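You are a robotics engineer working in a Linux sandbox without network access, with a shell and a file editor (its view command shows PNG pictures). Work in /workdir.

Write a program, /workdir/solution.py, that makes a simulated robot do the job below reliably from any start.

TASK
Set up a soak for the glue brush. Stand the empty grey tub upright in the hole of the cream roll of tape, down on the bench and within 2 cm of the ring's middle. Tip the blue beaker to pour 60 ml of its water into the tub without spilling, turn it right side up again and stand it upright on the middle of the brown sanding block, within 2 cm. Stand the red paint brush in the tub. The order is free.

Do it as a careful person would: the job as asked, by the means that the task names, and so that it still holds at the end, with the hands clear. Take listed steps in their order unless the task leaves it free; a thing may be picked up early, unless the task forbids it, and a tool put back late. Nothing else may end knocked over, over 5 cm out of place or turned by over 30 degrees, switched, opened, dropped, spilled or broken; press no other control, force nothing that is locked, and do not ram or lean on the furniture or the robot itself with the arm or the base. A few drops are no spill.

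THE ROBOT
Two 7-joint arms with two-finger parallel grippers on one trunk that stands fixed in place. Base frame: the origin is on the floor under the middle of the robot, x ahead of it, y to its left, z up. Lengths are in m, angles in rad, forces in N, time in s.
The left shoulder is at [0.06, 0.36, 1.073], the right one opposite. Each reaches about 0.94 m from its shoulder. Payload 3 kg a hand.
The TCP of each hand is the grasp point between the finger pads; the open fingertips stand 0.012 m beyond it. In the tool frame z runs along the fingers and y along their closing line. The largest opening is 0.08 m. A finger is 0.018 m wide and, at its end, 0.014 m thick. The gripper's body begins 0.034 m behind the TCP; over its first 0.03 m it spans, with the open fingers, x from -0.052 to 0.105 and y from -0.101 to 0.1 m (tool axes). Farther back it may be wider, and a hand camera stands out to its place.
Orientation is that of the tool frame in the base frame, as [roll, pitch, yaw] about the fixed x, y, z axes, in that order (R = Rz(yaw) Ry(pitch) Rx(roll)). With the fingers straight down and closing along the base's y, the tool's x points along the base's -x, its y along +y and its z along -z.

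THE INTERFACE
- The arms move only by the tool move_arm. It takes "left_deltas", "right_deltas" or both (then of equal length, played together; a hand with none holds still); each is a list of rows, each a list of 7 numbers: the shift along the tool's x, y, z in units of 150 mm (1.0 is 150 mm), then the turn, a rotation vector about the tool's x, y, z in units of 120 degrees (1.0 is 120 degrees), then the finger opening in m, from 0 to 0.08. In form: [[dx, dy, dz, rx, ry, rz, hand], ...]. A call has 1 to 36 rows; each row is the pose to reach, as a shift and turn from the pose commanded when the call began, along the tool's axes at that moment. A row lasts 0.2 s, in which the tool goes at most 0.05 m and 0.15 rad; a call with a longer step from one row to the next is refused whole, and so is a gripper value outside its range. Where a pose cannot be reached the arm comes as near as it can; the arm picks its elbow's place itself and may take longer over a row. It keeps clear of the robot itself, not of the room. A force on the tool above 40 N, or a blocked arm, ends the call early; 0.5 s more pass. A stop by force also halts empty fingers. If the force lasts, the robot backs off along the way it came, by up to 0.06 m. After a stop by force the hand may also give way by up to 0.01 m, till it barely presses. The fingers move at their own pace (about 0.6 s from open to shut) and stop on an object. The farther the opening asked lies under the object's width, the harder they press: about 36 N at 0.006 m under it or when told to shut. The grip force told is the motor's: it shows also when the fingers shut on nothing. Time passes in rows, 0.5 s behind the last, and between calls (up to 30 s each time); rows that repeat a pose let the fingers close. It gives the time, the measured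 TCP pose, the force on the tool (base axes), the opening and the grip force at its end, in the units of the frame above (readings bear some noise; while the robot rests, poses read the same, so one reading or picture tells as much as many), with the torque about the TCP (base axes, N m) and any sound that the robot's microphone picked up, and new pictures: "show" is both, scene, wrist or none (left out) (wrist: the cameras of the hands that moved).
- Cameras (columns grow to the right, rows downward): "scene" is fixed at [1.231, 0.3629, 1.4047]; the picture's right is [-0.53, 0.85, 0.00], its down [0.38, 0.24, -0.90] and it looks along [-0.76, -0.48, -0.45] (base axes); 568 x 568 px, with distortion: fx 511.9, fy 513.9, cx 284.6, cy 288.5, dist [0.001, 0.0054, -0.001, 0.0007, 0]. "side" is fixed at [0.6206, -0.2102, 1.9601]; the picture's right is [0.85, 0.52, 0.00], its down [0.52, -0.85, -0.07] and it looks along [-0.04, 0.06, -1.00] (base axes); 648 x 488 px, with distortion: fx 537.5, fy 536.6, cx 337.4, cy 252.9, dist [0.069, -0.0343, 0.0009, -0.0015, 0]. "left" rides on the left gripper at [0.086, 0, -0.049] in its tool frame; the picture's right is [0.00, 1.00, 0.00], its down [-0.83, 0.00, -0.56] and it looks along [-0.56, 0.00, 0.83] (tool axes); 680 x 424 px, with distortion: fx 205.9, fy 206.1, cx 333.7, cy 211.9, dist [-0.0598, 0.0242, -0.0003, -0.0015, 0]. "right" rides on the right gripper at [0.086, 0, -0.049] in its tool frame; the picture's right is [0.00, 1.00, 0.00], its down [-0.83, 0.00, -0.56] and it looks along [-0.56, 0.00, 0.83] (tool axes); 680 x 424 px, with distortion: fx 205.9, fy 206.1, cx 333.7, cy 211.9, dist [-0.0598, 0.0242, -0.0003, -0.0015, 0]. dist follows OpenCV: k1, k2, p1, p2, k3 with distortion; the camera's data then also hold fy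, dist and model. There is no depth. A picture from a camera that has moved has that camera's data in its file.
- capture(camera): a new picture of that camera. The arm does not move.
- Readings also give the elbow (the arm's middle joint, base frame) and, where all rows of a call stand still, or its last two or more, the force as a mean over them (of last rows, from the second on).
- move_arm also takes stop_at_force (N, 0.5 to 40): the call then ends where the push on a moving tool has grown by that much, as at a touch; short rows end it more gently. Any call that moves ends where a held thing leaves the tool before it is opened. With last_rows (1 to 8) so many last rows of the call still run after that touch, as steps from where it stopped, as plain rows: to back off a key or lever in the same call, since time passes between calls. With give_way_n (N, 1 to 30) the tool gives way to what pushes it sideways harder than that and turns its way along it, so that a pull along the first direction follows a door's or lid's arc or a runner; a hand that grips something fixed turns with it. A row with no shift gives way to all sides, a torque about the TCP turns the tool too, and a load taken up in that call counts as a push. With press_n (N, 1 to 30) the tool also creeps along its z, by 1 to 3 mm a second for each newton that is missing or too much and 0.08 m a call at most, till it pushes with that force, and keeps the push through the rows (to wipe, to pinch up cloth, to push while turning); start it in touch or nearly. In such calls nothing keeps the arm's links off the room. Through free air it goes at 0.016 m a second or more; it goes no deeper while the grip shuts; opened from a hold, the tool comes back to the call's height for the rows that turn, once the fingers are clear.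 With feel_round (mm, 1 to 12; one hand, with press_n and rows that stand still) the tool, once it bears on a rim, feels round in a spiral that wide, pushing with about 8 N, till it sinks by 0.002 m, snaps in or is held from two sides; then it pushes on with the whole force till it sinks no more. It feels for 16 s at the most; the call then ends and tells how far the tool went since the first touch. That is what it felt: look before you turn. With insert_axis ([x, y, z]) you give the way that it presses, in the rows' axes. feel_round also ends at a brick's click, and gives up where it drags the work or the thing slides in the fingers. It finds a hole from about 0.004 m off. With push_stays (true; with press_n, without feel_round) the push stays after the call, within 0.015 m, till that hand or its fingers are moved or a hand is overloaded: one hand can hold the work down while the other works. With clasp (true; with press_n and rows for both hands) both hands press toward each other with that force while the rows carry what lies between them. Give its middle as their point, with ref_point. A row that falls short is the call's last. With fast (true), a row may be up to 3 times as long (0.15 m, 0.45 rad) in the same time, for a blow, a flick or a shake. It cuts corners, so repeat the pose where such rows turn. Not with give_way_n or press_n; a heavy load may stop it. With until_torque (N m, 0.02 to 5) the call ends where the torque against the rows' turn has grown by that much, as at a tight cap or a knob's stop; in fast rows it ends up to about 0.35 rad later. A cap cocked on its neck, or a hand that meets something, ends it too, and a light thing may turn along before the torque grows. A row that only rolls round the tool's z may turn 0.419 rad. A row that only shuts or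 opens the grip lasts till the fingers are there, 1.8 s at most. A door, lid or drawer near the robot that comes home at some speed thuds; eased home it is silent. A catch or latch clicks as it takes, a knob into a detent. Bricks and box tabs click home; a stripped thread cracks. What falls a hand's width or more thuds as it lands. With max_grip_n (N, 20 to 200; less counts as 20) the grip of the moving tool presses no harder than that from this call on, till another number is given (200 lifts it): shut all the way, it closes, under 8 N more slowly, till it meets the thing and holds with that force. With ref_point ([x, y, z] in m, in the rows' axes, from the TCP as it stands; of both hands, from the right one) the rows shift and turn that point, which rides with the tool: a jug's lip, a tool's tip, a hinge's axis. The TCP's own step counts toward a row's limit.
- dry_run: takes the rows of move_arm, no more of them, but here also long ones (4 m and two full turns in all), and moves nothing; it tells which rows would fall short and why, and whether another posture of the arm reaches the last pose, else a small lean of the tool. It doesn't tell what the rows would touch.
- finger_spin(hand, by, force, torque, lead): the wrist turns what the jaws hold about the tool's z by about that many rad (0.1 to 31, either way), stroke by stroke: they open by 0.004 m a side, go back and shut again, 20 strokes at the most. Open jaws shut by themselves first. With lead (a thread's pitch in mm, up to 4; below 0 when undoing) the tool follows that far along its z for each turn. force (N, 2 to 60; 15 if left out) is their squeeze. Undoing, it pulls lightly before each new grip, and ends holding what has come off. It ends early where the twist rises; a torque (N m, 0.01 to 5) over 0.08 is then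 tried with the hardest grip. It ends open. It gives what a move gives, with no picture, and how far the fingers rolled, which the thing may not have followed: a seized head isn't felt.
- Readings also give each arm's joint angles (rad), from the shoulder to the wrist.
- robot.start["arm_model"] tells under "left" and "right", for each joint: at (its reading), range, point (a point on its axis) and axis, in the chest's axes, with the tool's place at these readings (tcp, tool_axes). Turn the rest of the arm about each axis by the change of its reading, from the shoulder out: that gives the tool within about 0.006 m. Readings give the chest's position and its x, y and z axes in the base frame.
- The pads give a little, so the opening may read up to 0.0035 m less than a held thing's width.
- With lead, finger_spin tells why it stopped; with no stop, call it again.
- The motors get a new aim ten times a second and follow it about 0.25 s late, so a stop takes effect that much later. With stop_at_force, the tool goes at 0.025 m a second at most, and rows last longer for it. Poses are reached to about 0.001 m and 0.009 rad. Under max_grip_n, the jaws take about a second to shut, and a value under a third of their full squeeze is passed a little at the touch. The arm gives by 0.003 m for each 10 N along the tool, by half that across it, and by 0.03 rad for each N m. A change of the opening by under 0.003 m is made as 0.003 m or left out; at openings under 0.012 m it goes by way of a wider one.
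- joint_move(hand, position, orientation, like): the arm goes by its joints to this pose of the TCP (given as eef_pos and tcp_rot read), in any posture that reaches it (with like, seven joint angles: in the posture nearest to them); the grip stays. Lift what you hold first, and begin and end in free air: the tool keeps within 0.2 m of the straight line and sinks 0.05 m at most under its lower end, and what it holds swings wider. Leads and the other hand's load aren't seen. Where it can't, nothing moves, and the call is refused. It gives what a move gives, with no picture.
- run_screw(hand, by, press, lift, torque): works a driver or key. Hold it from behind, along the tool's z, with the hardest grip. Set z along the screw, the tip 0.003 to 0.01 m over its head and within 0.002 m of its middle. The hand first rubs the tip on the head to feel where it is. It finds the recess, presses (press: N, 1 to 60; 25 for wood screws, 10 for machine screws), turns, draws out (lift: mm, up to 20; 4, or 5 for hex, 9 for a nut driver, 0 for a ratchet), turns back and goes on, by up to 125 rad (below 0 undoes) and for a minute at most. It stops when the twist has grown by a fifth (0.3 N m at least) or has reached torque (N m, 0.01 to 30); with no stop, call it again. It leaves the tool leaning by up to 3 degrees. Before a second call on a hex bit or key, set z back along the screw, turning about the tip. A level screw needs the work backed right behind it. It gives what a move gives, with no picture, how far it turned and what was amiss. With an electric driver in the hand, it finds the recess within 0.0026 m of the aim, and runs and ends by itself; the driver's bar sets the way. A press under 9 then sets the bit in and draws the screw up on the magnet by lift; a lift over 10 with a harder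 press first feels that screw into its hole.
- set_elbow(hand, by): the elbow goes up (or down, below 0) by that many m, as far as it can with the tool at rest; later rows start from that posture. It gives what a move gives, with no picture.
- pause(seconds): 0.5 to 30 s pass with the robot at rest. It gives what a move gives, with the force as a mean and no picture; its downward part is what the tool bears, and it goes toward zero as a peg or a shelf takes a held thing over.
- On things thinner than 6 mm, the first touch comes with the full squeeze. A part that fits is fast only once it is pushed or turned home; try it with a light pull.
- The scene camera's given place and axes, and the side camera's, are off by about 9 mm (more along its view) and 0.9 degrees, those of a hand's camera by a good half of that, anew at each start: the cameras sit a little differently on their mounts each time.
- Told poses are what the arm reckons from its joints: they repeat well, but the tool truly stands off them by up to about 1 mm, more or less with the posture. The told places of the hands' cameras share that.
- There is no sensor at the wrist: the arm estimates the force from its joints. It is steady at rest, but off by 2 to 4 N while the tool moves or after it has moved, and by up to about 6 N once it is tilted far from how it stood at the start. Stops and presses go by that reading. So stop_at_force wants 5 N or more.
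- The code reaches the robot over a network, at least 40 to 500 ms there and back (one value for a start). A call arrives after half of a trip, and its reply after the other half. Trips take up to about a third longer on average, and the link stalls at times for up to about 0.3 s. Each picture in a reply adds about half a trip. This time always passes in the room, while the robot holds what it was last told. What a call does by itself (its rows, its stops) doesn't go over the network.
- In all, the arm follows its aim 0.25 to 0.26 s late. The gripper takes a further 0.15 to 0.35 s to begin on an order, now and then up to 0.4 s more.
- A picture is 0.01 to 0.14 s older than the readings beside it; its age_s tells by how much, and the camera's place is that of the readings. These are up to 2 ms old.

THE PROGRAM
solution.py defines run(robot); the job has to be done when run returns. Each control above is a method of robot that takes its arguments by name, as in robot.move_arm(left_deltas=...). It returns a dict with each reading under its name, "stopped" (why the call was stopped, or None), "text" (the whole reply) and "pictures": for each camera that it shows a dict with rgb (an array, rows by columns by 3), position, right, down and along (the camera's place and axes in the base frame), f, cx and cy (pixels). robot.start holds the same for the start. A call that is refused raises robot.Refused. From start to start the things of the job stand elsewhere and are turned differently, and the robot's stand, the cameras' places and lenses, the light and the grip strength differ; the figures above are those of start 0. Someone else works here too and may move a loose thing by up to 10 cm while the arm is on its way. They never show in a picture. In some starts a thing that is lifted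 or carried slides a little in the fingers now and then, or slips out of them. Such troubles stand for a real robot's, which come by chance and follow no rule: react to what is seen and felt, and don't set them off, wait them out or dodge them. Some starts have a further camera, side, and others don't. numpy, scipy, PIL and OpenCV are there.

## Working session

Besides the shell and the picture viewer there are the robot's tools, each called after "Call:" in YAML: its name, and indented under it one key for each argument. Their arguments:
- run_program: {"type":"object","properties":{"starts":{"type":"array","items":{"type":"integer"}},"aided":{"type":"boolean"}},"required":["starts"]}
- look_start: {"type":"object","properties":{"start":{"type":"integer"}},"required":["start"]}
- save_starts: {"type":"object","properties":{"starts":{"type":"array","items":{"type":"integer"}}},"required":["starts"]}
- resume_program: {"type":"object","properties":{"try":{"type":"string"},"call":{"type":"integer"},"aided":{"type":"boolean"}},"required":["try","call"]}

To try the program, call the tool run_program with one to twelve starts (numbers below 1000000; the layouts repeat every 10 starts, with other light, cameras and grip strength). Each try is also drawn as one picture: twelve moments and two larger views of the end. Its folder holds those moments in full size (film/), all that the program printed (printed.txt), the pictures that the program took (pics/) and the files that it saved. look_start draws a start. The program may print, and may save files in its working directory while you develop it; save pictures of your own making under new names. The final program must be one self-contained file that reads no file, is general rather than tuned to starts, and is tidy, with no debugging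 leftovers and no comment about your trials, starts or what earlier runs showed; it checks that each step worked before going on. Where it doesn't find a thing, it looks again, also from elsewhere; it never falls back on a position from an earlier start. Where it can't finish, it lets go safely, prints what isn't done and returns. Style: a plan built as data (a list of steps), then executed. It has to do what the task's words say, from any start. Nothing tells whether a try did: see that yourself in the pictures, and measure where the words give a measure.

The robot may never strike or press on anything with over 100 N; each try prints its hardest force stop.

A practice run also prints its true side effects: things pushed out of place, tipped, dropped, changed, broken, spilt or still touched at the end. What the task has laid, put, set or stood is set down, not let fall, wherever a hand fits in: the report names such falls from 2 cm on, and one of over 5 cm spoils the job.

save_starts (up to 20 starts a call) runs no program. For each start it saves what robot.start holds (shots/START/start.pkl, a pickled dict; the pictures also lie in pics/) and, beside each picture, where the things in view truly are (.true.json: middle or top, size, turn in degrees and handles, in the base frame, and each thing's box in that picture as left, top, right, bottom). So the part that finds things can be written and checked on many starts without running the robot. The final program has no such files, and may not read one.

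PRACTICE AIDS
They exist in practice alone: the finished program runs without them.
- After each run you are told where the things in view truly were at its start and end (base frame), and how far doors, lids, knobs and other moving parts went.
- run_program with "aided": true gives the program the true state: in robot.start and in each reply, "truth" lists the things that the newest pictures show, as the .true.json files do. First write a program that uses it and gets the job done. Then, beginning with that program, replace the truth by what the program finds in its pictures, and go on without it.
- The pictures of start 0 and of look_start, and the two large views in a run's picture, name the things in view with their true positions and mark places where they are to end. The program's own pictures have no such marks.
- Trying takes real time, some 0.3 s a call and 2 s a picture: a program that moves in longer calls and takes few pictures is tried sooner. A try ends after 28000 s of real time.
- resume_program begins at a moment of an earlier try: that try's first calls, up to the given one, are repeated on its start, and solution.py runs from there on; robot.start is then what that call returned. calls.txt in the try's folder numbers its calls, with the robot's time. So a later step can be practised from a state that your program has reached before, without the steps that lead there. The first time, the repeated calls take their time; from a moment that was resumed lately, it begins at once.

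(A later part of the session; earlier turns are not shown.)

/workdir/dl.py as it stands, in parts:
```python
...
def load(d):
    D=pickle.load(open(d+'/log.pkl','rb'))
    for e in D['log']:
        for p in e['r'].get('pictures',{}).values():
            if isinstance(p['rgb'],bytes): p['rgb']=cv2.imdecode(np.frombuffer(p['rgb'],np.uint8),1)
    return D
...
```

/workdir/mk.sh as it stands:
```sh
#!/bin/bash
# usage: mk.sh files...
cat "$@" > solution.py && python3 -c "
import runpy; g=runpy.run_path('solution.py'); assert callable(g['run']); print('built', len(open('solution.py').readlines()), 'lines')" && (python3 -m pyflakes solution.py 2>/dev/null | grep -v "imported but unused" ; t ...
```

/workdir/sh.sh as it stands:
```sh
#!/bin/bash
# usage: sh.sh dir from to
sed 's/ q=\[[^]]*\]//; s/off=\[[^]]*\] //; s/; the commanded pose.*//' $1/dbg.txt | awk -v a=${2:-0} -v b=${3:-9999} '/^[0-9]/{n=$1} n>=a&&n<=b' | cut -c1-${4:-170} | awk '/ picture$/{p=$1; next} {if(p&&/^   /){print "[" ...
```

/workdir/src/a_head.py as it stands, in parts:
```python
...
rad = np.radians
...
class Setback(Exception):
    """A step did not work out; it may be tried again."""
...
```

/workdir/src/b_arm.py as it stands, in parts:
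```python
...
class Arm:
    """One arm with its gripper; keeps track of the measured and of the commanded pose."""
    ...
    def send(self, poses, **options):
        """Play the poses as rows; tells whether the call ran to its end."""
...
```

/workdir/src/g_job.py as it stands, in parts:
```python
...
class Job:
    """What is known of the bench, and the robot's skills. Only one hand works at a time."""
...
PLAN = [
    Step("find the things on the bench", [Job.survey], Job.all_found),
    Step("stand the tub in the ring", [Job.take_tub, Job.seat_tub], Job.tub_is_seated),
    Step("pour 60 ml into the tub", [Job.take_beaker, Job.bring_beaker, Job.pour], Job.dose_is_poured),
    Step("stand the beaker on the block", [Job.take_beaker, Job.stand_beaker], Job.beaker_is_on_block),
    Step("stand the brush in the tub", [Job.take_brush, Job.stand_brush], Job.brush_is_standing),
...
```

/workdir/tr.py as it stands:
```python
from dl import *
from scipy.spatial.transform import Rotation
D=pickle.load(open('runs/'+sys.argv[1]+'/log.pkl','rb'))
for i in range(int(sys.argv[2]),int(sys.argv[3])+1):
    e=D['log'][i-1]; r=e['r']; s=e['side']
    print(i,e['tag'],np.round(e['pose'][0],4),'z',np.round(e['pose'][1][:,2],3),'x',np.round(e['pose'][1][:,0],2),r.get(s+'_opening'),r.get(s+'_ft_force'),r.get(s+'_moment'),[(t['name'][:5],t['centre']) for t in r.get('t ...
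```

Call:
run_program:
  starts: [50,51,52,53,54,55,56,57,58,59]
  aided: true

```text
start 50: the program ran to its end; ended at 261 s after 128 calls; force stops 0; side effects: none; picture: runs/018_start50/film.png
truly, at the start (base frame, m): glue tub middle [0.594, -0.304, 0.893], turned 177.0 degrees; workbench top top [0.952, -0.05, 0.85], turned -180.0 degrees; water beaker middle [0.763, 0.109, 0.89], turned -119.0 degrees; sanding block middle [0.619, 0.197, 0.865], turned 156.0 degrees; paint brush middle [0.732, -0.461, 0.857], turned -128.0 degrees
truly, at the end (base frame, m): glue tub middle [0.749, -0.042, 0.893], turned 177.0 degrees; workbench top top [0.952, -0.05, 0.85], turned -180.0 degrees; water beaker middle [0.615, 0.196, 0.92], turned -105.0 degrees; sanding block middle [0.619, 0.197, 0.865], turned 156.0 degrees; paint brush middle [0.749, -0.019, 0.929], turned -88.0 degrees
truly, parts that move: right cam lock turns from 0 (shut) to 185 (open) degrees: 0 at the start, 0 to 0 on the way, 0 at the end; left bench drawer slides from 0 (shut) to 380 (open) mm: 0 at the start, 0 to 0 on the way, 0 at the end; drawer box right wheel turns from 0 (shut) to 360 (open) degrees: 0 at the start, 0 to 0 on the way, 0 at the end; side panel runner roller turns from 0 (shut) to 360 (open) degrees: 0 at the start, 0 to 0 on the way, 0 at the end; clutch collar turns from 0 (shut) to 315 (open) degrees: 315 at the start, 315 to 315 on the way, 315 at the end; screwdriver bit turns from 0 (shut) to 360 (open) degrees: 0 at the start, 0 to 0 on the way, 0 at the end; direction switch slides from 0 (shut) to 12 (open) mm: 0 at the start, 0 to 0 on the way, 0 at the end; screwdriver trigger slides from 0 (shut) to 7 (open) mm: -0 at the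 start, -0 to -0 on the way, -0 at the end
Poured 58 ml.
All done.

start 51: the program ran to its end; ended at 318 s after 184 calls; force stops 0; side effects: none; picture: runs/018_start51/film.png
truly, at the start (base frame, m): glue tub middle [0.752, -0.197, 0.893], turned 58.0 degrees; workbench top top [0.952, 0.0, 0.85], turned 180.0 degrees; water beaker middle [0.596, 0.187, 0.89], turned 160.0 degrees; sanding block middle [0.741, 0.338, 0.865], turned -36.0 degrees; paint brush middle [0.711, -0.558, 0.857], turned 106.0 degrees; masking tape middle [0.678, 0.038, 0.862], turned 180.0 degrees
truly, at the end (base frame, m): glue tub middle [0.679, 0.038, 0.893], turned 58.0 degrees; workbench top top [0.952, 0.0, 0.85], turned 180.0 degrees; water beaker middle [0.739, 0.336, 0.92], turned -177.0 degrees; sanding block middle [0.741, 0.338, 0.865], turned -36.0 degrees; paint brush middle [0.699, 0.026, 0.929], turned 150.0 degrees
truly, parts that move: left bench drawer slides from 0 (shut) to 380 (open) mm: 0 at the start, 0 to 0 on the way, 0 at the end; right cam lock turns from 0 (shut) to 185 (open) degrees: 0 at the start, 0 to 0 on the way, 0 at the end; drawer box right wheel turns from 0 (shut) to 360 (open) degrees: 0 at the start, 0 to 0 on the way, 0 at the end; direction switch slides from 0 (shut) to 12 (open) mm: 0 at the start, 0 to 0 on the way, 0 at the end; side panel runner roller turns from 0 (shut) to 360 (open) degrees: 0 at the start, 0 to 0 on the way, 0 at the end; screwdriver bit turns from 0 (shut) to 360 (open) degrees: 0 at the start, 0 to 0 on the way, 0 at the end; clutch collar turns from 0 (shut) to 315 (open) degrees: 315 at the start, 315 to 315 on the way, 315 at the end; screwdriver trigger slides from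 0 (shut) to 7 (open) mm: -0 at the start, -0 to -0 on the way, -0 at the end
Setback in 'pour 60 ml into the tub': the beaker has slid down in the fingers
Setback in 'stand the brush in the tub': the right arm was stopped: stopped in row 6 (right hand): the held thing left the tool; the commanded pose is now the measured one
Poured 60 ml.
All done.

start 52: the program ran to its end; ended at 210 s after 128 calls; force stops 0; side effects: none; picture: runs/018_start52/film.png
truly, at the start (base frame, m): glue tub middle [0.72, -0.164, 0.893], turned 66.0 degrees; workbench top top [1.002, 0.0, 0.85], turned -180.0 degrees; water beaker middle [0.721, 0.095, 0.89], turned 94.0 degrees; sanding block middle [0.753, 0.368, 0.865], turned 165.0 degrees; paint brush middle [0.683, -0.342, 0.857], turned -176.0 degrees; masking tape middle [0.663, -0.015, 0.862], turned -180.0 degrees
truly, at the end (base frame, m): glue tub middle [0.663, -0.014, 0.893], turned 66.0 degrees; workbench top top [1.002, 0.0, 0.85], turned -180.0 degrees; water beaker middle [0.751, 0.368, 0.92], turned 114.0 degrees; sanding block middle [0.753, 0.368, 0.865], turned 165.0 degrees; paint brush middle [0.682, -0.028, 0.929], turned 144.0 degrees
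truly, parts that move: left bench drawer slides from 0 (shut) to 380 (open) mm: 0 at the start, 0 to 0 on the way, 0 at the end; drawer box right wheel turns from 0 (shut) to 360 (open) degrees: 0 at the start, 0 to 0 on the way, 0 at the end; side panel runner roller turns from 0 (shut) to 360 (open) degrees: 0 at the start, 0 to 0 on the way, 0 at the end; right bench drawer slides from 0 (shut) to 380 (open) mm: 0 at the start, 0 to 0 on the way, 0 at the end; clutch collar turns from 0 (shut) to 315 (open) degrees: 315 at the start, 315 to 315 on the way, 315 at the end; screwdriver bit turns from 0 (shut) to 360 (open) degrees: 0 at the start, 0 to 0 on the way, 0 at the end; screwdriver trigger slides from 0 (shut) to 7 (open) mm: -0 at the start, -0 to -0 on the way, -0 at the end
Poured 61 ml.
All done.

start 53: the program ran to its end; ended at 447 s after 227 calls; force stops 0; side effects: glue jar tipped; picture: runs/018_start53/film.png
truly, at the start (base frame, m): glue tub middle [0.685, -0.196, 0.893], turned -149.0 degrees; workbench top top [0.902, -0.05, 0.85], turned -180.0 degrees; water beaker middle [0.581, 0.157, 0.89], turned 87.0 degrees; sanding block middle [0.618, 0.279, 0.865], turned 110.0 degrees; paint brush middle [0.599, -0.568, 0.857], turned 47.0 degrees; masking tape middle [0.687, 0.105, 0.862], turned -180.0 degrees
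truly, at the end (base frame, m): glue tub middle [0.422, 0.603, 0.038], turned 102.0 degrees; workbench top top [0.902, -0.05, 0.85], turned -180.0 degrees; water beaker middle [0.581, 0.157, 0.89], turned 87.0 degrees; sanding block middle [0.618, 0.279, 0.865], turned 110.0 degrees; paint brush middle [0.599, -0.568, 0.857], turned 47.0 degrees; inspection sticker middle [0.823, -0.485, 0.862], turned -83.0 degrees
truly, parts that move: right cam lock turns from 0 (shut) to 185 (open) degrees: 0 at the start, 0 to 0 on the way, 0 at the end; left bench drawer slides from 0 (shut) to 380 (open) mm: 0 at the start, 0 to 0 on the way, 0 at the end; drawer box right wheel turns from 0 (shut) to 360 (open) degrees: 0 at the start, 0 to 0 on the way, 0 at the end; side panel runner roller turns from 0 (shut) to 360 (open) degrees: 0 at the start, 0 to 0 on the way, 0 at the end; screwdriver bit turns from 0 (shut) to 360 (open) degrees: 0 at the start, 0 to 0 on the way, 0 at the end; clutch collar turns from 0 (shut) to 315 (open) degrees: 315 at the start, 315 to 315 on the way, 315 at the end; screwdriver trigger slides from 0 (shut) to 7 (open) mm: -0 at the start, -0 to -0 on the way, -0 at the end; right bench drawer slides from 0 (shut) to 380 (open) mm: 0 at the start, 0 to 0 on the way, 0 at the end
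Setback in 'stand the tub in the ring': the right arm was stopped: stopped in row 14 (right hand): the held thing left the tool; the commanded pose is now the measured one
Setback in 'stand the tub in the ring': the tub is nowhere to be seen
Setback in 'stand the tub in the ring': the tub is nowhere to be seen
Setback in 'stand the tub in the ring': the tub is nowhere to be seen
Setback in 'stand the tub in the ring': the tub is nowhere to be seen
Setback in 'stand the tub in the ring': the tub is nowhere to be seen
Not done: stand the tub in the ring; pour 60 ml into the tub; stand the beaker on the block; stand the brush in the tub

start 54: the program ran to its end; ended at 305 s after 139 calls; force stops 0; side effects: none; picture: runs/018_start54/film.png
truly, at the start (base frame, m): glue tub middle [0.694, -0.231, 0.893], turned 87.0 degrees; workbench top top [0.902, 0.0, 0.85], turned 180.0 degrees; water beaker middle [0.69, 0.104, 0.89], turned 179.0 degrees; sanding block middle [0.596, 0.343, 0.865], turned -21.0 degrees; paint brush middle [0.638, -0.538, 0.857], turned 94.0 degrees; masking tape middle [0.553, 0.117, 0.862], turned 180.0 degrees; drawer knob middle [0.867, -0.335, 0.871], turned -89.0 degrees; inspection sticker middle [0.823, -0.436, 0.862], turned -83.0 degrees; side panel runner roller middle [0.818, -0.136, 0.868], turned to 0.0 degrees (shut 0.0, open 360.0); plain drawer front middle [0.867, -0.335, 0.856], turned -89.0 degrees
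truly, at the end (base frame, m): glue tub middle [0.549, 0.117, 0.893], turned 87.0 degrees; workbench top top [0.902, 0.0, 0.85], turned 180.0 degrees; water beaker middle [0.594, 0.341, 0.92], turned -171.0 degrees; sanding block middle [0.596, 0.343, 0.865], turned -21.0 degrees; paint brush middle [0.566, 0.101, 0.929], turned 135.0 degrees; inspection sticker middle [0.823, -0.436, 0.862], turned -83.0 degrees; masking tape middle [0.549, 0.116, 0.862], turned 180.0 degrees
truly, parts that move: side panel runner roller turns from 0 (shut) to 360 (open) degrees: 0 at the start, 0 to 0 on the way, 0 at the end; left bench drawer slides from 0 (shut) to 380 (open) mm: 0 at the start, 0 to 0 on the way, 0 at the end; drawer box right wheel turns from 0 (shut) to 360 (open) degrees: 0 at the start, 0 to 0 on the way, 0 at the end; direction switch slides from 0 (shut) to 12 (open) mm: 0 at the start, 0 to 0 on the way, 0 at the end; clutch collar turns from 0 (shut) to 315 (open) degrees: 315 at the start, 315 to 315 on the way, 315 at the end; screwdriver trigger slides from 0 (shut) to 7 (open) mm: -0 at the start, -0 to -0 on the way, -0 at the end; screwdriver bit turns from 0 (shut) to 360 (open) degrees: 0 at the start, 0 to 0 on the way, 0 at the end; right bench drawer slides from 0 (shut) to 380 (open) mm: 0 at the start, 0 to 0 on the way, 0 at the end
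Poured 60 ml.
All done.

start 55: the program ran to its end; ended at 261 s after 145 calls; force stops 0; side effects: none; picture: runs/018_start55/film.png
truly, at the start (base frame, m): glue tub middle [0.765, -0.289, 0.893], turned -102.0 degrees; workbench top top [1.002, -0.05, 0.85], turned 180.0 degrees; water beaker middle [0.681, 0.081, 0.89], turned 123.0 degrees; sanding block middle [0.796, 0.331, 0.865], turned 75.0 degrees; paint brush middle [0.712, -0.454, 0.857], turned 177.0 degrees
truly, at the end (base frame, m): glue tub middle [0.713, -0.073, 0.893], turned -103.0 degrees; workbench top top [1.002, -0.05, 0.85], turned 180.0 degrees; water beaker middle [0.793, 0.328, 0.92], turned 154.0 degrees; sanding block middle [0.796, 0.331, 0.865], turned 75.0 degrees; paint brush middle [0.73, -0.089, 0.929], turned 138.0 degrees
truly, parts that move: left bench drawer slides from 0 (shut) to 380 (open) mm: 0 at the start, 0 to 0 on the way, 0 at the end; drawer box right wheel turns from 0 (shut) to 360 (open) degrees: 0 at the start, 0 to 0 on the way, 0 at the end; right cam lock turns from 0 (shut) to 185 (open) degrees: 0 at the start, 0 to 0 on the way, 0 at the end; side panel runner roller turns from 0 (shut) to 360 (open) degrees: 0 at the start, 0 to 0 on the way, 0 at the end; right bench drawer slides from 0 (shut) to 380 (open) mm: 0 at the start, 0 to 0 on the way, 0 at the end; screwdriver bit turns from 0 (shut) to 360 (open) degrees: 0 at the start, 0 to 0 on the way, 0 at the end; clutch collar turns from 0 (shut) to 315 (open) degrees: 315 at the start, 315 to 315 on the way, 315 at the end; direction switch slides from 0 (shut) to 12 (open) mm: 0 at the start, 0 to 0 on the way, 0 at the end
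Setback in 'stand the tub in the ring': the tub is no longer where it was
Poured 61 ml.
All done.

start 56: the program ran to its end; ended at 243 s after 128 calls; force stops 0; side effects: none; picture: runs/018_start56/film.png
truly, at the start (base frame, m): glue tub middle [0.586, -0.205, 0.893], turned 20.0 degrees; workbench top top [0.902, 0.0, 0.85], turned -180.0 degrees; water beaker middle [0.718, 0.094, 0.89], turned -173.0 degrees; sanding block middle [0.653, 0.35, 0.865], turned -56.0 degrees; paint brush middle [0.549, -0.455, 0.857], turned -123.0 degrees; masking tape middle [0.706, -0.113, 0.862], turned -180.0 degrees; drawer runner middle [0.821, 0.0, 0.867], turned -91.0 degrees
truly, at the end (base frame, m): glue tub middle [0.707, -0.112, 0.893], turned 20.0 degrees; workbench top top [0.902, 0.0, 0.85], turned -180.0 degrees; water beaker middle [0.65, 0.349, 0.92], turned -133.0 degrees; sanding block middle [0.653, 0.35, 0.865], turned -56.0 degrees; paint brush middle [0.703, -0.089, 0.929], turned -82.0 degrees; inspection sticker middle [0.823, -0.435, 0.862], turned -83.0 degrees
truly, parts that move: right cam lock turns from 0 (shut) to 185 (open) degrees: 0 at the start, 0 to 0 on the way, 0 at the end; left bench drawer slides from 0 (shut) to 380 (open) mm: 0 at the start, 0 to 0 on the way, 0 at the end; drawer box right wheel turns from 0 (shut) to 360 (open) degrees: 0 at the start, 0 to 0 on the way, 0 at the end; direction switch slides from 0 (shut) to 12 (open) mm: 0 at the start, 0 to 0 on the way, 0 at the end; grey-label battery release turns from 0 (shut) to 9 (open) degrees: -0 at the start, -0 to -0 on the way, -0 at the end; side panel runner roller turns from 0 (shut) to 360 (open) degrees: 0 at the start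, 0 to 0 on the way, 0 at the end; clutch collar turns from 0 (shut) to 315 (open) degrees: 315 at the start, 315 to 315 on the way, 315 at the end; screwdriver bit turns from 0 (shut) to 360 (open) degrees: 0 at the start, 0 to 0 on the way, 0 at the end
Poured 62 ml.
All done.

start 57: the program ran to its end; ended at 320 s after 174 calls; force stops 0; side effects: none; picture: runs/018_start57/film.png
truly, at the start (base frame, m): glue tub middle [0.63, -0.183, 0.893], turned -88.0 degrees; workbench top top [0.902, 0.0, 0.85], turned -180.0 degrees; water beaker middle [0.542, 0.224, 0.89], turned -121.0 degrees; sanding block middle [0.567, 0.37, 0.865], turned 165.0 degrees; paint brush middle [0.609, -0.356, 0.857], turned 102.0 degrees; masking tape middle [0.678, -0.066, 0.862], turned -180.0 degrees; inspection sticker middle [0.823, -0.435, 0.862], turned -83.0 degrees; drawer knob middle [0.867, -0.335, 0.871], turned -89.0 degrees; side panel runner roller middle [0.818, -0.136, 0.868], turned to 0.0 degrees (shut 0.0, open 360.0)
truly, at the end (base frame, m): glue tub middle [0.653, -0.067, 0.893], turned -87.0 degrees; workbench top top [0.902, 0.0, 0.85], turned -180.0 degrees; water beaker middle [0.567, 0.367, 0.92], turned -121.0 degrees; sanding block middle [0.567, 0.37, 0.865], turned 165.0 degrees; paint brush middle [0.665, -0.087, 0.929], turned 122.0 degrees; inspection sticker middle [0.823, -0.435, 0.862], turned -83.0 degrees
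truly, parts that move: side panel runner roller turns from 0 (shut) to 360 (open) degrees: 0 at the start, 0 to 0 on the way, 0 at the end; left bench drawer slides from 0 (shut) to 380 (open) mm: 0 at the start, 0 to 0 on the way, 0 at the end; drawer box right wheel turns from 0 (shut) to 360 (open) degrees: 0 at the start, 0 to 0 on the way, 0 at the end; screwdriver bit turns from 0 (shut) to 360 (open) degrees: 0 at the start, 0 to 0 on the way, 0 at the end; clutch collar turns from 0 (shut) to 315 (open) degrees: 315 at the start, 315 to 315 on the way, 315 at the end; screwdriver trigger slides from 0 (shut) to 7 (open) mm: -0 at the start, -0 to -0 on the way, -0 at the end; right bench drawer slides from 0 (shut) to 380 (open) mm: 0 at the start, 0 to 0 on the way, 0 at the end; right cam lock turns from 0 (shut) to 185 (open) degrees: 0 at the start, 0 to 0 on the way, 0 at the end
Setback in 'stand the tub in the ring': the ring is no longer where it was
Poured 58 ml.
All done.

start 58: the program ran to its end; ended at 207 s after 128 calls; force stops 0; side effects: none; picture: runs/018_start58/film.png
truly, at the start (base frame, m): glue tub middle [0.742, -0.163, 0.893], turned 143.0 degrees; workbench top top [0.952, 0.0, 0.85], turned 180.0 degrees; water beaker middle [0.752, 0.145, 0.89], turned -100.0 degrees; sanding block middle [0.655, 0.365, 0.865], turned 26.0 degrees; paint brush middle [0.72, -0.337, 0.857], turned -112.0 degrees; masking tape middle [0.73, -0.015, 0.862], turned 180.0 degrees; cam bolt middle [0.924, 0.209, 0.874], turned -89.0 degrees; side panel runner roller middle [0.868, -0.136, 0.868], turned to 0.0 degrees (shut 0.0, open 360.0); bolted drawer front middle [0.917, 0.345, 0.856], turned -89.0 degrees
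truly, at the end (base frame, m): glue tub middle [0.73, -0.014, 0.893], turned 143.0 degrees; workbench top top [0.952, 0.0, 0.85], turned 180.0 degrees; water beaker middle [0.652, 0.362, 0.92], turned -65.0 degrees; sanding block middle [0.655, 0.365, 0.865], turned 26.0 degrees; paint brush middle [0.73, 0.009, 0.929], turned -90.0 degrees
truly, parts that move: side panel runner roller turns from 0 (shut) to 360 (open) degrees: 0 at the start, 0 to 0 on the way, 0 at the end; left bench drawer slides from 0 (shut) to 380 (open) mm: 0 at the start, 0 to 0 on the way, 0 at the end; right cam lock turns from 0 (shut) to 185 (open) degrees: 0 at the start, 0 to 0 on the way, 0 at the end; drawer box right wheel turns from 0 (shut) to 360 (open) degrees: 0 at the start, 0 to 0 on the way, 0 at the end; direction switch slides from 0 (shut) to 12 (open) mm: 0 at the start, 0 to 0 on the way, 0 at the end; screwdriver bit turns from 0 (shut) to 360 (open) degrees: 0 at the start, 0 to 0 on the way, 0 at the end; clutch collar turns from 0 (shut) to 315 (open) degrees: 315 at the start, 315 to 315 on the way, 315 at the end; screwdriver trigger slides from 0 (shut) to 7 (open) mm: -0 at the start, -0 to -0 on the way, -0 at the end
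Poured 60 ml.
All done.

start 59: the program ran to its end; ended at 274 s after 145 calls; force stops 0; side effects: none; picture: runs/018_start59/film.png
truly, at the start (base frame, m): glue tub middle [0.796, -0.156, 0.893], turned -160.0 degrees; workbench top top [1.002, 0.05, 0.85], turned 180.0 degrees; water beaker middle [0.74, 0.307, 0.89], turned -84.0 degrees; sanding block middle [0.809, 0.442, 0.865], turned 111.0 degrees; paint brush middle [0.66, -0.394, 0.857], turned 82.0 degrees; masking tape middle [0.7, -0.02, 0.862], turned 180.0 degrees
truly, at the end (base frame, m): glue tub middle [0.7, -0.02, 0.893], turned -160.0 degrees; workbench top top [1.002, 0.05, 0.85], turned 180.0 degrees; water beaker middle [0.807, 0.442, 0.92], turned -54.0 degrees; sanding block middle [0.809, 0.442, 0.865], turned 111.0 degrees; paint brush middle [0.714, -0.039, 0.929], turned 127.0 degrees
truly, parts that move: left bench drawer slides from 0 (shut) to 380 (open) mm: 0 at the start, 0 to 0 on the way, 0 at the end; drawer box right wheel turns from 0 (shut) to 360 (open) degrees: 0 at the start, 0 to 0 on the way, 0 at the end; right cam lock turns from 0 (shut) to 185 (open) degrees: 0 at the start, 0 to 0 on the way, 0 at the end; side panel runner roller turns from 0 (shut) to 360 (open) degrees: 0 at the start, 0 to 0 on the way, 0 at the end; right bench drawer slides from 0 (shut) to 380 (open) mm: 0 at the start, 0 to 0 on the way, 0 at the end; clutch collar turns from 0 (shut) to 315 (open) degrees: 315 at the start, 315 to 315 on the way, 315 at the end; amber-label battery release turns from 0 (shut) to 9 (open) degrees: -0 at the start, -0 to -0 on the way, -0 at the end; screwdriver trigger slides from 0 (shut) to 7 (open) mm: -0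 at the start, -0 to -0 on the way, -0 at the end
Setback in 'stand the brush in the tub': the brush is no longer where it was
Poured 58 ml.
All done.
```

```bash
cd /workdir; ./sh.sh runs/018_start53 30 52 200; python3 tr.py runs/018_start53 34 52 'glue tub' 'masking tape' 'water beaker'
```

```text
[30]   spot tub [ 0.6838 -0.1955  0.8503] support 0.91 seen 1.00 moved 0.6
31 take_tub r t=67.9 [ 0.6838 -0.1945  1.0591] o=0.0801 g=0.1 F=[-0.3, -1.8, -0.1] []
[32]   spot tub [ 0.6827 -0.1954  0.8502] support 0.88 seen 1.00 moved 1.1
33 take_tub r t=70.1 [ 0.6829 -0.1949  0.9941] o=0.0801 g=0.1 F=[0.5, -1.0, 1.2] []
[34]   spot tub [ 0.683  -0.1953  0.8501] support 0.92 seen 1.00 moved 0.3
35 take_tub r t=72.0 [ 0.6829 -0.1954  0.9613] o=0.0801 g=0.0 F=[-0.1, 0.4, 0.8] []
[36]   spot tub [ 0.6831 -0.1954  0.85  ] support 0.88 seen 1.00 moved 0.1
37 take_tub r t=73.6 [ 0.6829 -0.1954  0.9612] o=0.0801 g=0.0 F=[-0.1, 0.3, 0.8] []
38 take_tub r t=76.0 [ 0.6833 -0.1955  0.9187] o=0.0801 g=0.0 F=[-0.2, -0.2, 0.8] []
39 take_tub r t=77.8 [ 0.6833 -0.1955  0.9188] o=0.0735 g=34.3 F=[-0.1, -0.1, 0.8] []
[40]   watch tub [-14.5   0.1  66.2] turn 0.7 support 0.76
41 seat_tub r t=81.0 [ 0.683  -0.1952  0.9791] o=0.0735 g=34.9 F=[0.4, -1.4, -1.2] []
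[42]   watch tub [-14.9   0.1  67.6] turn 0.6 support 0.87
43 seat_tub r t=85.2 [0.6864 0.0221 0.98  ] o=0.0234 g=0.2 F=[-0.8, -1.0, -0.9] ['stopped in row 14 (right hand): the held thing left the tool
SETBACK the right arm was stopped: stopped in row 14 (right hand): the held thing left the tool
44 let_go r t=87.2 [0.6865 0.0222 0.9798] o=0.0801 g=0.2 F=[-1.0, -0.8, -0.9] ['heard: thud']
45 let_go r t=89.5 [0.6783 0.0215 1.0194] o=0.0801 g=0.1 F=[-0.7, -1.2, -1.8] []
46 let_go r t=90.9 [0.6783 0.0215 1.0507] o=0.0801 g=0.1 F=[0.0, -1.3, -0.6] []
47 tub_is_seated r t=93.3 [0.6699 0.0203 1.0899] o=0.0801 g=0.0 F=[-0.1, -0.9, -1.9] []
48 tub_is_seated r t=94.2 [0.67   0.0204 1.0899] o=0.0801 g=0.0 F=[-0.1, -0.9, -1.9] []
49 tub_is_seated r t=98.6 [ 0.5001 -0.4497  1.15  ] o=0.0801 g=0.1 F=[1.0, 0.6, -0.5] []
50 tub_is_seated l t=101.7 [0.6866 0.0226 1.0507] o=0.0801 g=0.1 F=[1.5, 1.3, -1.0] []
[51]   spot tub [0.6887 0.0217 0.8504] support 0.26 seen 1.00 moved 2.3
   search tub 0.29@[0.778 0.052 0.85 ]
   spot tub [0.78   0.0529 0.8504] support 0.28 seen 1.00 moved 1.8
   search tub 0.40@[0.748 0.048 0.875]
   spot tub [0.7487 0.0495 0.8755] support 0.23 seen 1.00 moved 1.4
52 tub_is_seated l t=105.7 [0.6868 0.0225 1.1198] o=0.0801 g=0.1 F=[1.5, 0.6, -0.1] []Traceback (most recent call last):
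  File "/workdir/tr.py", line 3, in <module>
    D=pickle.load(open('runs/'+sys.argv[1]+'/log.pkl','rb'))
                  ~~~~^^^^^^^^^^^^^^^^^^^^^^^^^^^^^^^^^^^^^
FileNotFoundError: [Errno 2] No such file or directory: 'runs/runs/018_start53/log.pkl'
```

View /workdir/runs/018_start53/film.png

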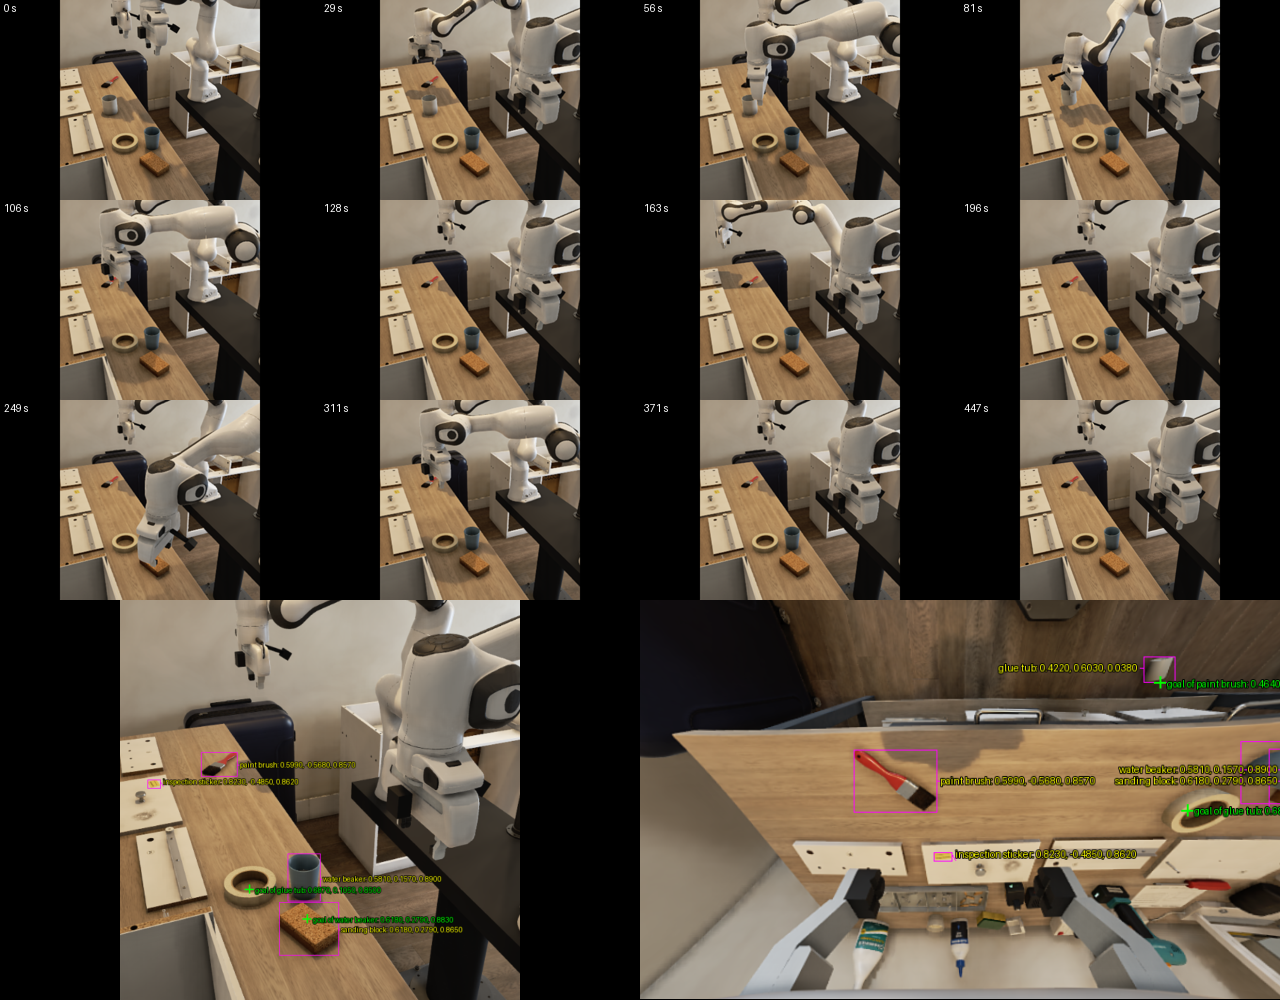

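```bash
cd /workdir; python3 tr.py 018_start53 40 52 'glue tub' 'masking tape'; echo; for d in runs/01[3-8]_*; do grep -B1 -H "^SETBACK.*left the tool" $d/dbg.txt | grep -v SETBACK | sed 's/ q=\[[^]]*\]//; s/off=\[[^]]*\] //; s/; the commanded pose.*//; s/(.*hand).*//' | cut -c6-150; done; echo; grep -h "watch" runs/018_start51/dbg.txt | head -12;  ./sh.sh runs/018_start57 38 62 150
```

```text
40 take_tub [ 0.6833 -0.1955  0.9188] z [ 0.206  0.023 -0.978] x [0.97 0.11 0.21] None None None [('glue ', [0.685, -0.196, 0.893]), ('maski', [0.687, 0.105, 0.862])]
41 seat_tub [ 0.683  -0.1952  0.9791] z [ 0.206  0.023 -0.978] x [0.97 0.11 0.21] 0.0735 [0.4, -1.4, -1.2] [0.1, -0.1, -0.2] [('glue ', [0.685, -0.196, 0.953]), ('maski', [0.687, 0.105, 0.862])]
42 seat_tub [ 0.683  -0.1952  0.9791] z [ 0.206  0.023 -0.978] x [0.97 0.11 0.21] None None None [('glue ', [0.685, -0.196, 0.953]), ('maski', [0.687, 0.105, 0.862])]
43 seat_tub [0.6864 0.0221 0.98  ] z [ 0.206  0.025 -0.978] x [0.97 0.12 0.21] 0.0234 [-0.8, -1.0, -0.9] [0.12, -0.04, -0.02] [('glue ', [0.517, -0.026, 0.887]), ('maski', [0.687, 0.105, 0.862])]
44 let_go [0.6865 0.0222 0.9798] z [ 0.204  0.023 -0.979] x [0.97 0.12 0.21] 0.0801 [-1.0, -0.8, -0.9] [0.09, -0.1, -0.09] [('glue ', [0.472, 0.39, 0.038]), ('maski', [0.687, 0.105, 0.862])]
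45 let_go [0.6783 0.0215 1.0194] z [ 0.204  0.023 -0.979] x [0.97 0.12 0.21] 0.0801 [-0.7, -1.2, -1.8] [0.17, -0.2, -0.05] [('glue ', [0.425, 0.59, 0.038]), ('maski', [0.687, 0.105, 0.862])]
46 let_go [0.6783 0.0215 1.0507] z [ 0.204  0.023 -0.979] x [0.97 0.12 0.21] 0.0801 [0.0, -1.3, -0.6] [0.17, -0.12, -0.15] [('glue ', [0.422, 0.603, 0.038]), ('maski', [0.687, 0.105, 0.862])]
47 tub_is_seated [0.6699 0.0203 1.0899] z [ 0.204  0.023 -0.979] x [0.97 0.12 0.21] 0.0801 [-0.1, -0.9, -1.9] [0.09, -0.16, -0.15] [('glue ', [0.422, 0.603, 0.038]), ('maski', [0.687, 0.105, 0.862])]
48 tub_is_seated [0.67   0.0204 1.0899] z [ 0.204  0.023 -0.979] x [0.97 0.12 0.21] 0.0801 [-0.1, -0.9, -1.9] [0.08, -0.16, -0.14] [('glue ', [0.422, 0.603, 0.038]), ('maski', [0.687, 0.105, 0.862])]
49 tub_is_seated [ 0.5001 -0.4497  1.15  ] z [ 0.004 -0.002 -1.   ] x [-1.  0. -0.] 0.0801 [1.0, 0.6, -0.5] [0.12, -0.05, 0.02] [('glue ', [0.422, 0.603, 0.038])]
50 tub_is_seated [0.6866 0.0226 1.0507] z [-0.001  0.001 -1.   ] x [-0.88  0.47  0.  ] 0.0801 [1.5, 1.3, -1.0] [-0.11, -0.17, -0.15] [('glue ', [0.422, 0.603, 0.038]), ('maski', [0.687, 0.105, 0.862])]
51 tub_is_seated [0.6866 0.0226 1.0507] z [-0.001  0.001 -1.   ] x [-0.88  0.47  0.  ] None None None [('glue ', [0.422, 0.603, 0.038]), ('maski', [0.687, 0.105, 0.862])]
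52 tub_is_seated [0.6868 0.0225 1.1198] z [ 0.002 -0.001 -1.   ] x [-0.98 -0.2  -0.  ] 0.0801 [1.5, 0.6, -0.1] [0.05, 0.06, -0.03] [('glue ', [0.422, 0.603, 0.038]), ('maski', [0.687, 0.105, 0.862])]

013_start20/dbg.txt-117 stand_brush r t=191.1 [ 0.7665 -0.4175  0.9679] o=0.0 g=19.4 F=[-1.1, -0.7, -1.4] ['stopped in row 8 
014_start21/dbg.txt-76 take_beaker l t=118.4 [0.5952 0.1903 1.0188] o=0.0166 g=0.0 F=[-5.6, 0.4, -1.3] ['stopped in row 16 
014_start25/dbg.txt-39 seat_tub r t=76.4 [ 0.743  -0.1982  0.9617] o=0.0307 g=0.1 F=[0.4, -0.3, 0.6] ['stopped in row 7 
014_start26/dbg.txt-67 seat_tub r t=114.4 [ 0.6474 -0.122   0.9605] o=0.0238 g=0.0 F=[-1.2, -0.4, 0.5] ['stopped in row 7 
014_start29/dbg.txt-84 take_beaker l t=138.2 [0.7393 0.3113 1.0243] o=0.0433 g=0.1 F=[-2.9, 0.7, -0.6] ['heard: thud', 'stopped in row 17 
015_start31/dbg.txt-73 take_beaker l t=122.6 [0.5926 0.1906 0.9994] o=0.0203 g=0.0 F=[-0.8, -3.0, 0.0] ['stopped in row 13 

015_start31/dbg.txt-142 stand_brush r t=259.0 [ 0.7026 -0.1937  1.0868] o=0.0 g=33.2 F=[-1.2, -0.5, -2.1] ['heard: thud', 'stopped in row 16 
015_start35/dbg.txt-52 seat_tub r t=72.4 [ 0.7076 -0.2434  0.966 ] o=0.064 g=0.3 F=[-1.2, 0.5, -1.8] ['stopped in row 8 
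015_start47/dbg.txt-37 seat_tub r t=71.2 [ 0.6299 -0.1835  0.9688] o=0.0421 g=0.0 F=[0.9, -2.8, -1.6] ['stopped in row 8 
017_start49/dbg.txt-40 take_beaker l t=67.4 [0.7389 0.31   0.9976] o=0.0449 g=0.0 F=[-2.6, -2.8, 0.0] ['stopped in row 12 
018_start51/dbg.txt-141 stand_brush r t=239.5 [ 0.7265 -0.6123  0.9292] o=0.0 g=28.2 F=[-0.6, -1.0, 1.1] ['stopped in row 6 
018_start53/dbg.txt-43 seat_tub r t=85.2 [0.6864 0.0221 0.98  ] o=0.0234 g=0.2 F=[-0.8, -1.0, -0.9] ['stopped in row 14 

   watch tub [ 0.5  0.1 64.8] turn 0.3 support 0.79
   watch tub [ 0.2  0.4 64.9] turn 0.0 support 0.76
   watch tub [ 0.1  0.1 65. ] turn 0.1 support 0.77
   watch tub [-0.   0.2 65.3] turn 0.1 support 0.73
   watch beaker [-53.9  -0.8  36.7] turn 0.0 support 0.93
   watch beaker [-68.1  -0.6  40.5] turn 0.0 support 0.78
   watch beaker [-53.3  -0.7  37.5] turn 0.0 support 0.91
   watch beaker [-53.3  -0.5  37.3] turn 0.0 support 0.85
   watch beaker [-53.4  -0.5  37.3] turn 0.0 support 0.85
   watch beaker [-53.9   0.3  37.7] turn 0.0 support 0.96
   watch beaker [-53.8   0.2  37.6] turn 0.0 support 0.97
   watch beaker [-54.2   0.2  38.1] turn 0.0 support 0.88
[38]   watch tub [-0.4 -0.3 64.7] turn 0.3 support 0.81
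39 seat_tub r t=69.8 [ 0.6789 -0.0661  0.9742] o=0.0754 g=31.3 F=[0.7, 0.1, -0.7] []
[40]   watch tub [-0.5 -0.4 64.6] turn 0.3 support 0.78
   spot ring [ 0.6782 -0.0665  0.8499] support 0.98 seen 0.61 moved 0.5
41 seat_tub r t=72.2 [ 0.6782 -0.0667  0.9465] o=0.0754 g=30.9 F=[2.3, 0.4, 0.4] []
[42]   watch tub [-0.4  0.2 64.8] turn 0.0 support 0.77
   spot ring [ 0.6782 -0.0663  0.8498] support 0.95 seen 0.60 moved 0.2
43 seat_tub r t=74.5 [ 0.6791 -0.0665  0.9267] o=0.0754 g=31.1 F=[3.9, 0.3, 7.4] []
44 seat_tub r t=76.9 [ 0.6803 -0.0665  0.9255] o=0.0754 g=30.8 F=[-1.6, -2.0, 22.0] []
[45]   watch tub [15.  -0.  63.4] turn 13.3 support 0.74
46 seat_tub r t=79.2 [ 0.6664 -0.0669  0.926 ] o=0.0752 g=31.0 F=[2.1, 1.6, 5.0] []
47 seat_tub r t=81.7 [ 0.6675 -0.0669  0.9248] o=0.0752 g=30.8 F=[1.3, -2.1, 20.9] []
48 seat_tub r t=84.3 [ 0.668  -0.0667  0.9521] o=0.0752 g=31.2 F=[1.4, -0.1, -1.8] []
[49]   watch tub [28.4 -0.1 54.9] turn 12.7 support 0.67
   spot ring [ 0.6867 -0.0656  0.8496] support 0.34 seen 0.35 moved 8.5
SETBACK the ring is no longer where it was
50 let_go r t=92.1 [ 0.6299 -0.1837  0.9748] o=0.0752 g=30.8 F=[1.7, 0.3, -0.4] []
51 let_go r t=94.9 [ 0.6325 -0.1828  0.9509] o=0.0752 g=30.8 F=[1.8, 1.8, -0.6] []
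52 let_go r t=97.0 [ 0.632  -0.1832  0.9192] o=0.0752 g=30.3 F=[2.6, 1.1, -0.9] []
53 let_go r t=99.2 [ 0.6323 -0.1833  0.9144] o=0.0752 g=30.7 F=[1.6, 1.1, -0.4] ["stopped in row 7 (right hand): the force on the tool changed by as m
54 let_go r t=100.8 [ 0.6324 -0.1833  0.9144] o=0.08 g=0.1 F=[1.8, 1.4, -1.0] []
55 let_go r t=103.2 [ 0.6157 -0.1836  0.9503] o=0.08 g=0.0 F=[2.9, 1.8, -1.2] []
56 let_go r t=105.5 [ 0.6156 -0.1835  1.05  ] o=0.08 g=0.1 F=[2.0, 1.2, -1.0] []
57 tub_is_seated r t=107.3 [ 0.6303 -0.1835  1.0502] o=0.08 g=0.1 F=[1.5, 0.5, -0.5] []
[58]   spot tub [ 0.6312 -0.1837  0.8515] support 0.84 seen 1.00 moved 0.8
59 tub_is_seated r t=110.2 [ 0.6784 -0.0674  1.0497] o=0.08 g=0.1 F=[0.8, -0.4, 0.9] []
[60]   spot ring [ 0.6773 -0.0663  0.8497] support 0.30 seen 1.00 moved 1.0
   search ring 0.90@[ 0.652 -0.068  0.85 ]
   spot ring [ 0.6522 -0.0675  0.85  ] support 0.86 seen 1.00 moved 0.8
61 take_tub r t=112.9 [ 0.6528 -0.0676  1.0499] o=0.08 g=0.1 F=[1.1, 0.1, 0.0] []
[62]   spot ring [ 0.6523 -0.0678  0.8499] support 0.75 seen 1.00 moved 0.3
   search ring 0.85@[ 0.652 -0.068  0.85 ]
   spot ring [ 0.6523 -0.0678  0.8499] support 0.75 seen 1.00 moved 0.3
```

```bash
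cd /workdir; cat > sl.py <<'EOF'
import pickle,glob,sys,numpy as np
np.set_printoptions(suppress=True,precision=3,linewidth=200)
for d in sorted(glob.glob('runs/'+sys.argv[1])):
    try: L=pickle.load(open(d+'/log.pkl','rb'))['log']
    except Exception: continue
    for i,e in enumerate(L):
        if 'mount' not in e and 'left the tool' in str(e['r'].get('stopped')):
            n={'tub':'glue tub','ush':'paint brush'}.get(e['tag'][-3:],'water beaker')
            def tr(k):
                t=[t for t in L[k]['r'].get('truth',[]) if t['name']==n]
                return np.array(t[0]['centre']) if t else None
            g=[k for k in range(i) if 'mount' not in L[k] and L[k]['tag'].startswith('take') and L[k]['r'][e['side']+'_gripper_force']>5 and L[k-1]['r'].get(e['side']+'_gripper_force',0)<5]
            k=g[-1]
            print(d[5:],i+1,n,'toolz',e['pose'][1][:,2].round(2),'open',L[k]['r'][e['side']+'_opening'],'g',L[k]['r'][e['side']+'_gripper_force'],'dt %.1f'%(e['r']['t']-L[k]['r']['t']),'hand moved',e['pose'][0]-L[k]['pose'][0],'from',tr(k),'at stop',tr(i),'later',tr(i+2))
EOF
python3 sl.py '0*'
```

```text
Traceback (most recent call last):
  File "/workdir/sl.py", line 13, in <module>
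    k=g[-1]
      ~^^^^
IndexError: list index out of range
```

```bash
cd /workdir; sed -i 's/            k=g\[-1\]/            if not g: print(d,i,e["tag"]); continue\n            k=g[-1]/; s/L\[k-1\]\[.r.\].get(e\[.side.\]+._gripper_force.,0)<5/L[k-1]["r"].get(e["side"]+"_gripper_force",99)<5/' sl.py; python3 sl.py '0*'
```

```text
runs/012_start12 8 beaker_held
runs/012_start4 8 beaker_held
013_start20 117 paint brush toolz [-0.25 -0.32 -0.91] open 0.023 g 26.2 dt 3.0 hand moved [0.    0.    0.102] from [ 0.732 -0.461  0.857] at stop [ 0.745 -0.45   0.857] later [ 0.745 -0.45   0.857]
014_start21 76 water beaker toolz [ 0.33 -0.8  -0.5 ] open 0.0648 g 38.6 dt 3.8 hand moved [-0.002 -0.001  0.104] from [0.598 0.188 0.89 ] at stop [0.567 0.187 0.89 ] later [0.567 0.187 0.89 ]
014_start25 39 glue tub toolz [-0.   -0.01 -1.  ] open 0.0749 g 37.1 dt 6.8 hand moved [-0.022  0.089  0.045] from [ 0.764 -0.288  0.893] at stop [ 0.759 -0.236  0.893] later [ 0.759 -0.236  0.893]
014_start26 67 glue tub toolz [-0.01 -0.   -1.  ] open 0.0739 g 20.9 dt 5.8 hand moved [0.063 0.082 0.044] from [ 0.585 -0.204  0.893] at stop [ 0.618 -0.144  0.893] later [ 0.618 -0.144  0.893]
014_start29 84 water beaker toolz [ 0.23 -0.83 -0.5 ] open 0.0658 g 30.4 dt 4.1 hand moved [0.001 0.001 0.109] from [0.74  0.307 0.89 ] at stop [0.743 0.307 0.89 ] later [0.743 0.307 0.89 ]
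015_start31 73 water beaker toolz [ 0.33 -0.8  -0.5 ] open 0.0647 g 42.5 dt 3.5 hand moved [0.    0.001 0.083] from [0.594 0.186 0.89 ] at stop [0.567 0.176 0.89 ] later [0.567 0.176 0.89 ]
015_start31 142 paint brush toolz [ 0.47 -0.52 -0.71] open 0.0234 g 43.2 dt 10.5 hand moved [-0.023  0.416  0.222] from [ 0.711 -0.558  0.857] at stop [ 0.738 -0.239  0.857] later [ 0.738 -0.24   0.856]
015_start35 52 glue tub toolz [-0. -0. -1.] open 0.075 g 30.3 dt 2.1 hand moved [0.   0.   0.05] from [ 0.708 -0.243  0.893] at stop [ 0.707 -0.24   0.893] later [ 0.707 -0.24   0.893]
015_start47 37 glue tub toolz [ 0.  0. -1.] open 0.0753 g 32.2 dt 3.0 hand moved [0.    0.    0.052] from [ 0.63  -0.183  0.893] at stop [ 0.622 -0.189  0.893] later [ 0.622 -0.189  0.893]
017_start49 40 water beaker toolz [ 0.23 -0.84 -0.5 ] open 0.0657 g 43.3 dt 3.0 hand moved [-0.001  0.     0.082] from [0.74  0.307 0.89 ] at stop [0.731 0.301 0.89 ] later [0.731 0.301 0.89 ]
018_start51 141 paint brush toolz [-0.04  0.14 -0.99] open 0.024 g 36.0 dt 2.0 hand moved [-0.001 -0.     0.065] from [ 0.711 -0.558  0.857] at stop [ 0.71  -0.562  0.857] later [ 0.71  -0.562  0.857]
018_start53 43 glue tub toolz [ 0.21  0.03 -0.98] open 0.0735 g 34.3 dt 7.4 hand moved [0.003 0.218 0.061] from [ 0.685 -0.196  0.893] at stop [ 0.517 -0.026  0.887] later [0.425 0.59  0.038]
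```

```bash
cd /workdir; cat > src/x_tub.py <<'EOF'
PLAN[:] = PLAN[:2]
_let_go = Job.let_go
def let_go(self):
    _let_go(self)
    raise Setback("end")
Job.let_go = lambda self: (let_go(self) if self.load else _let_go(self))
_routes = tub_routes
def tub_routes(arm, tub, ring):
    return [r._replace(extra=r.extra + 20 * abs(r.tag[1] - rad(LEAN))) for r in _routes(arm, tub, ring)]
def grip(self, opening):
    self.jaws = opening
    self.send([self.aim] * (7 if FORCE < 200 else 3), max_grip_n=FORCE)
Arm.grip = grip
EOF
echo "LEAN, FORCE = 12, 200" > /tmp/p.py; ./mk.sh src/[a-g]_*.py /tmp/p.py src/x_tub.py src/dev.py
```

```text
built 1488 lines
```

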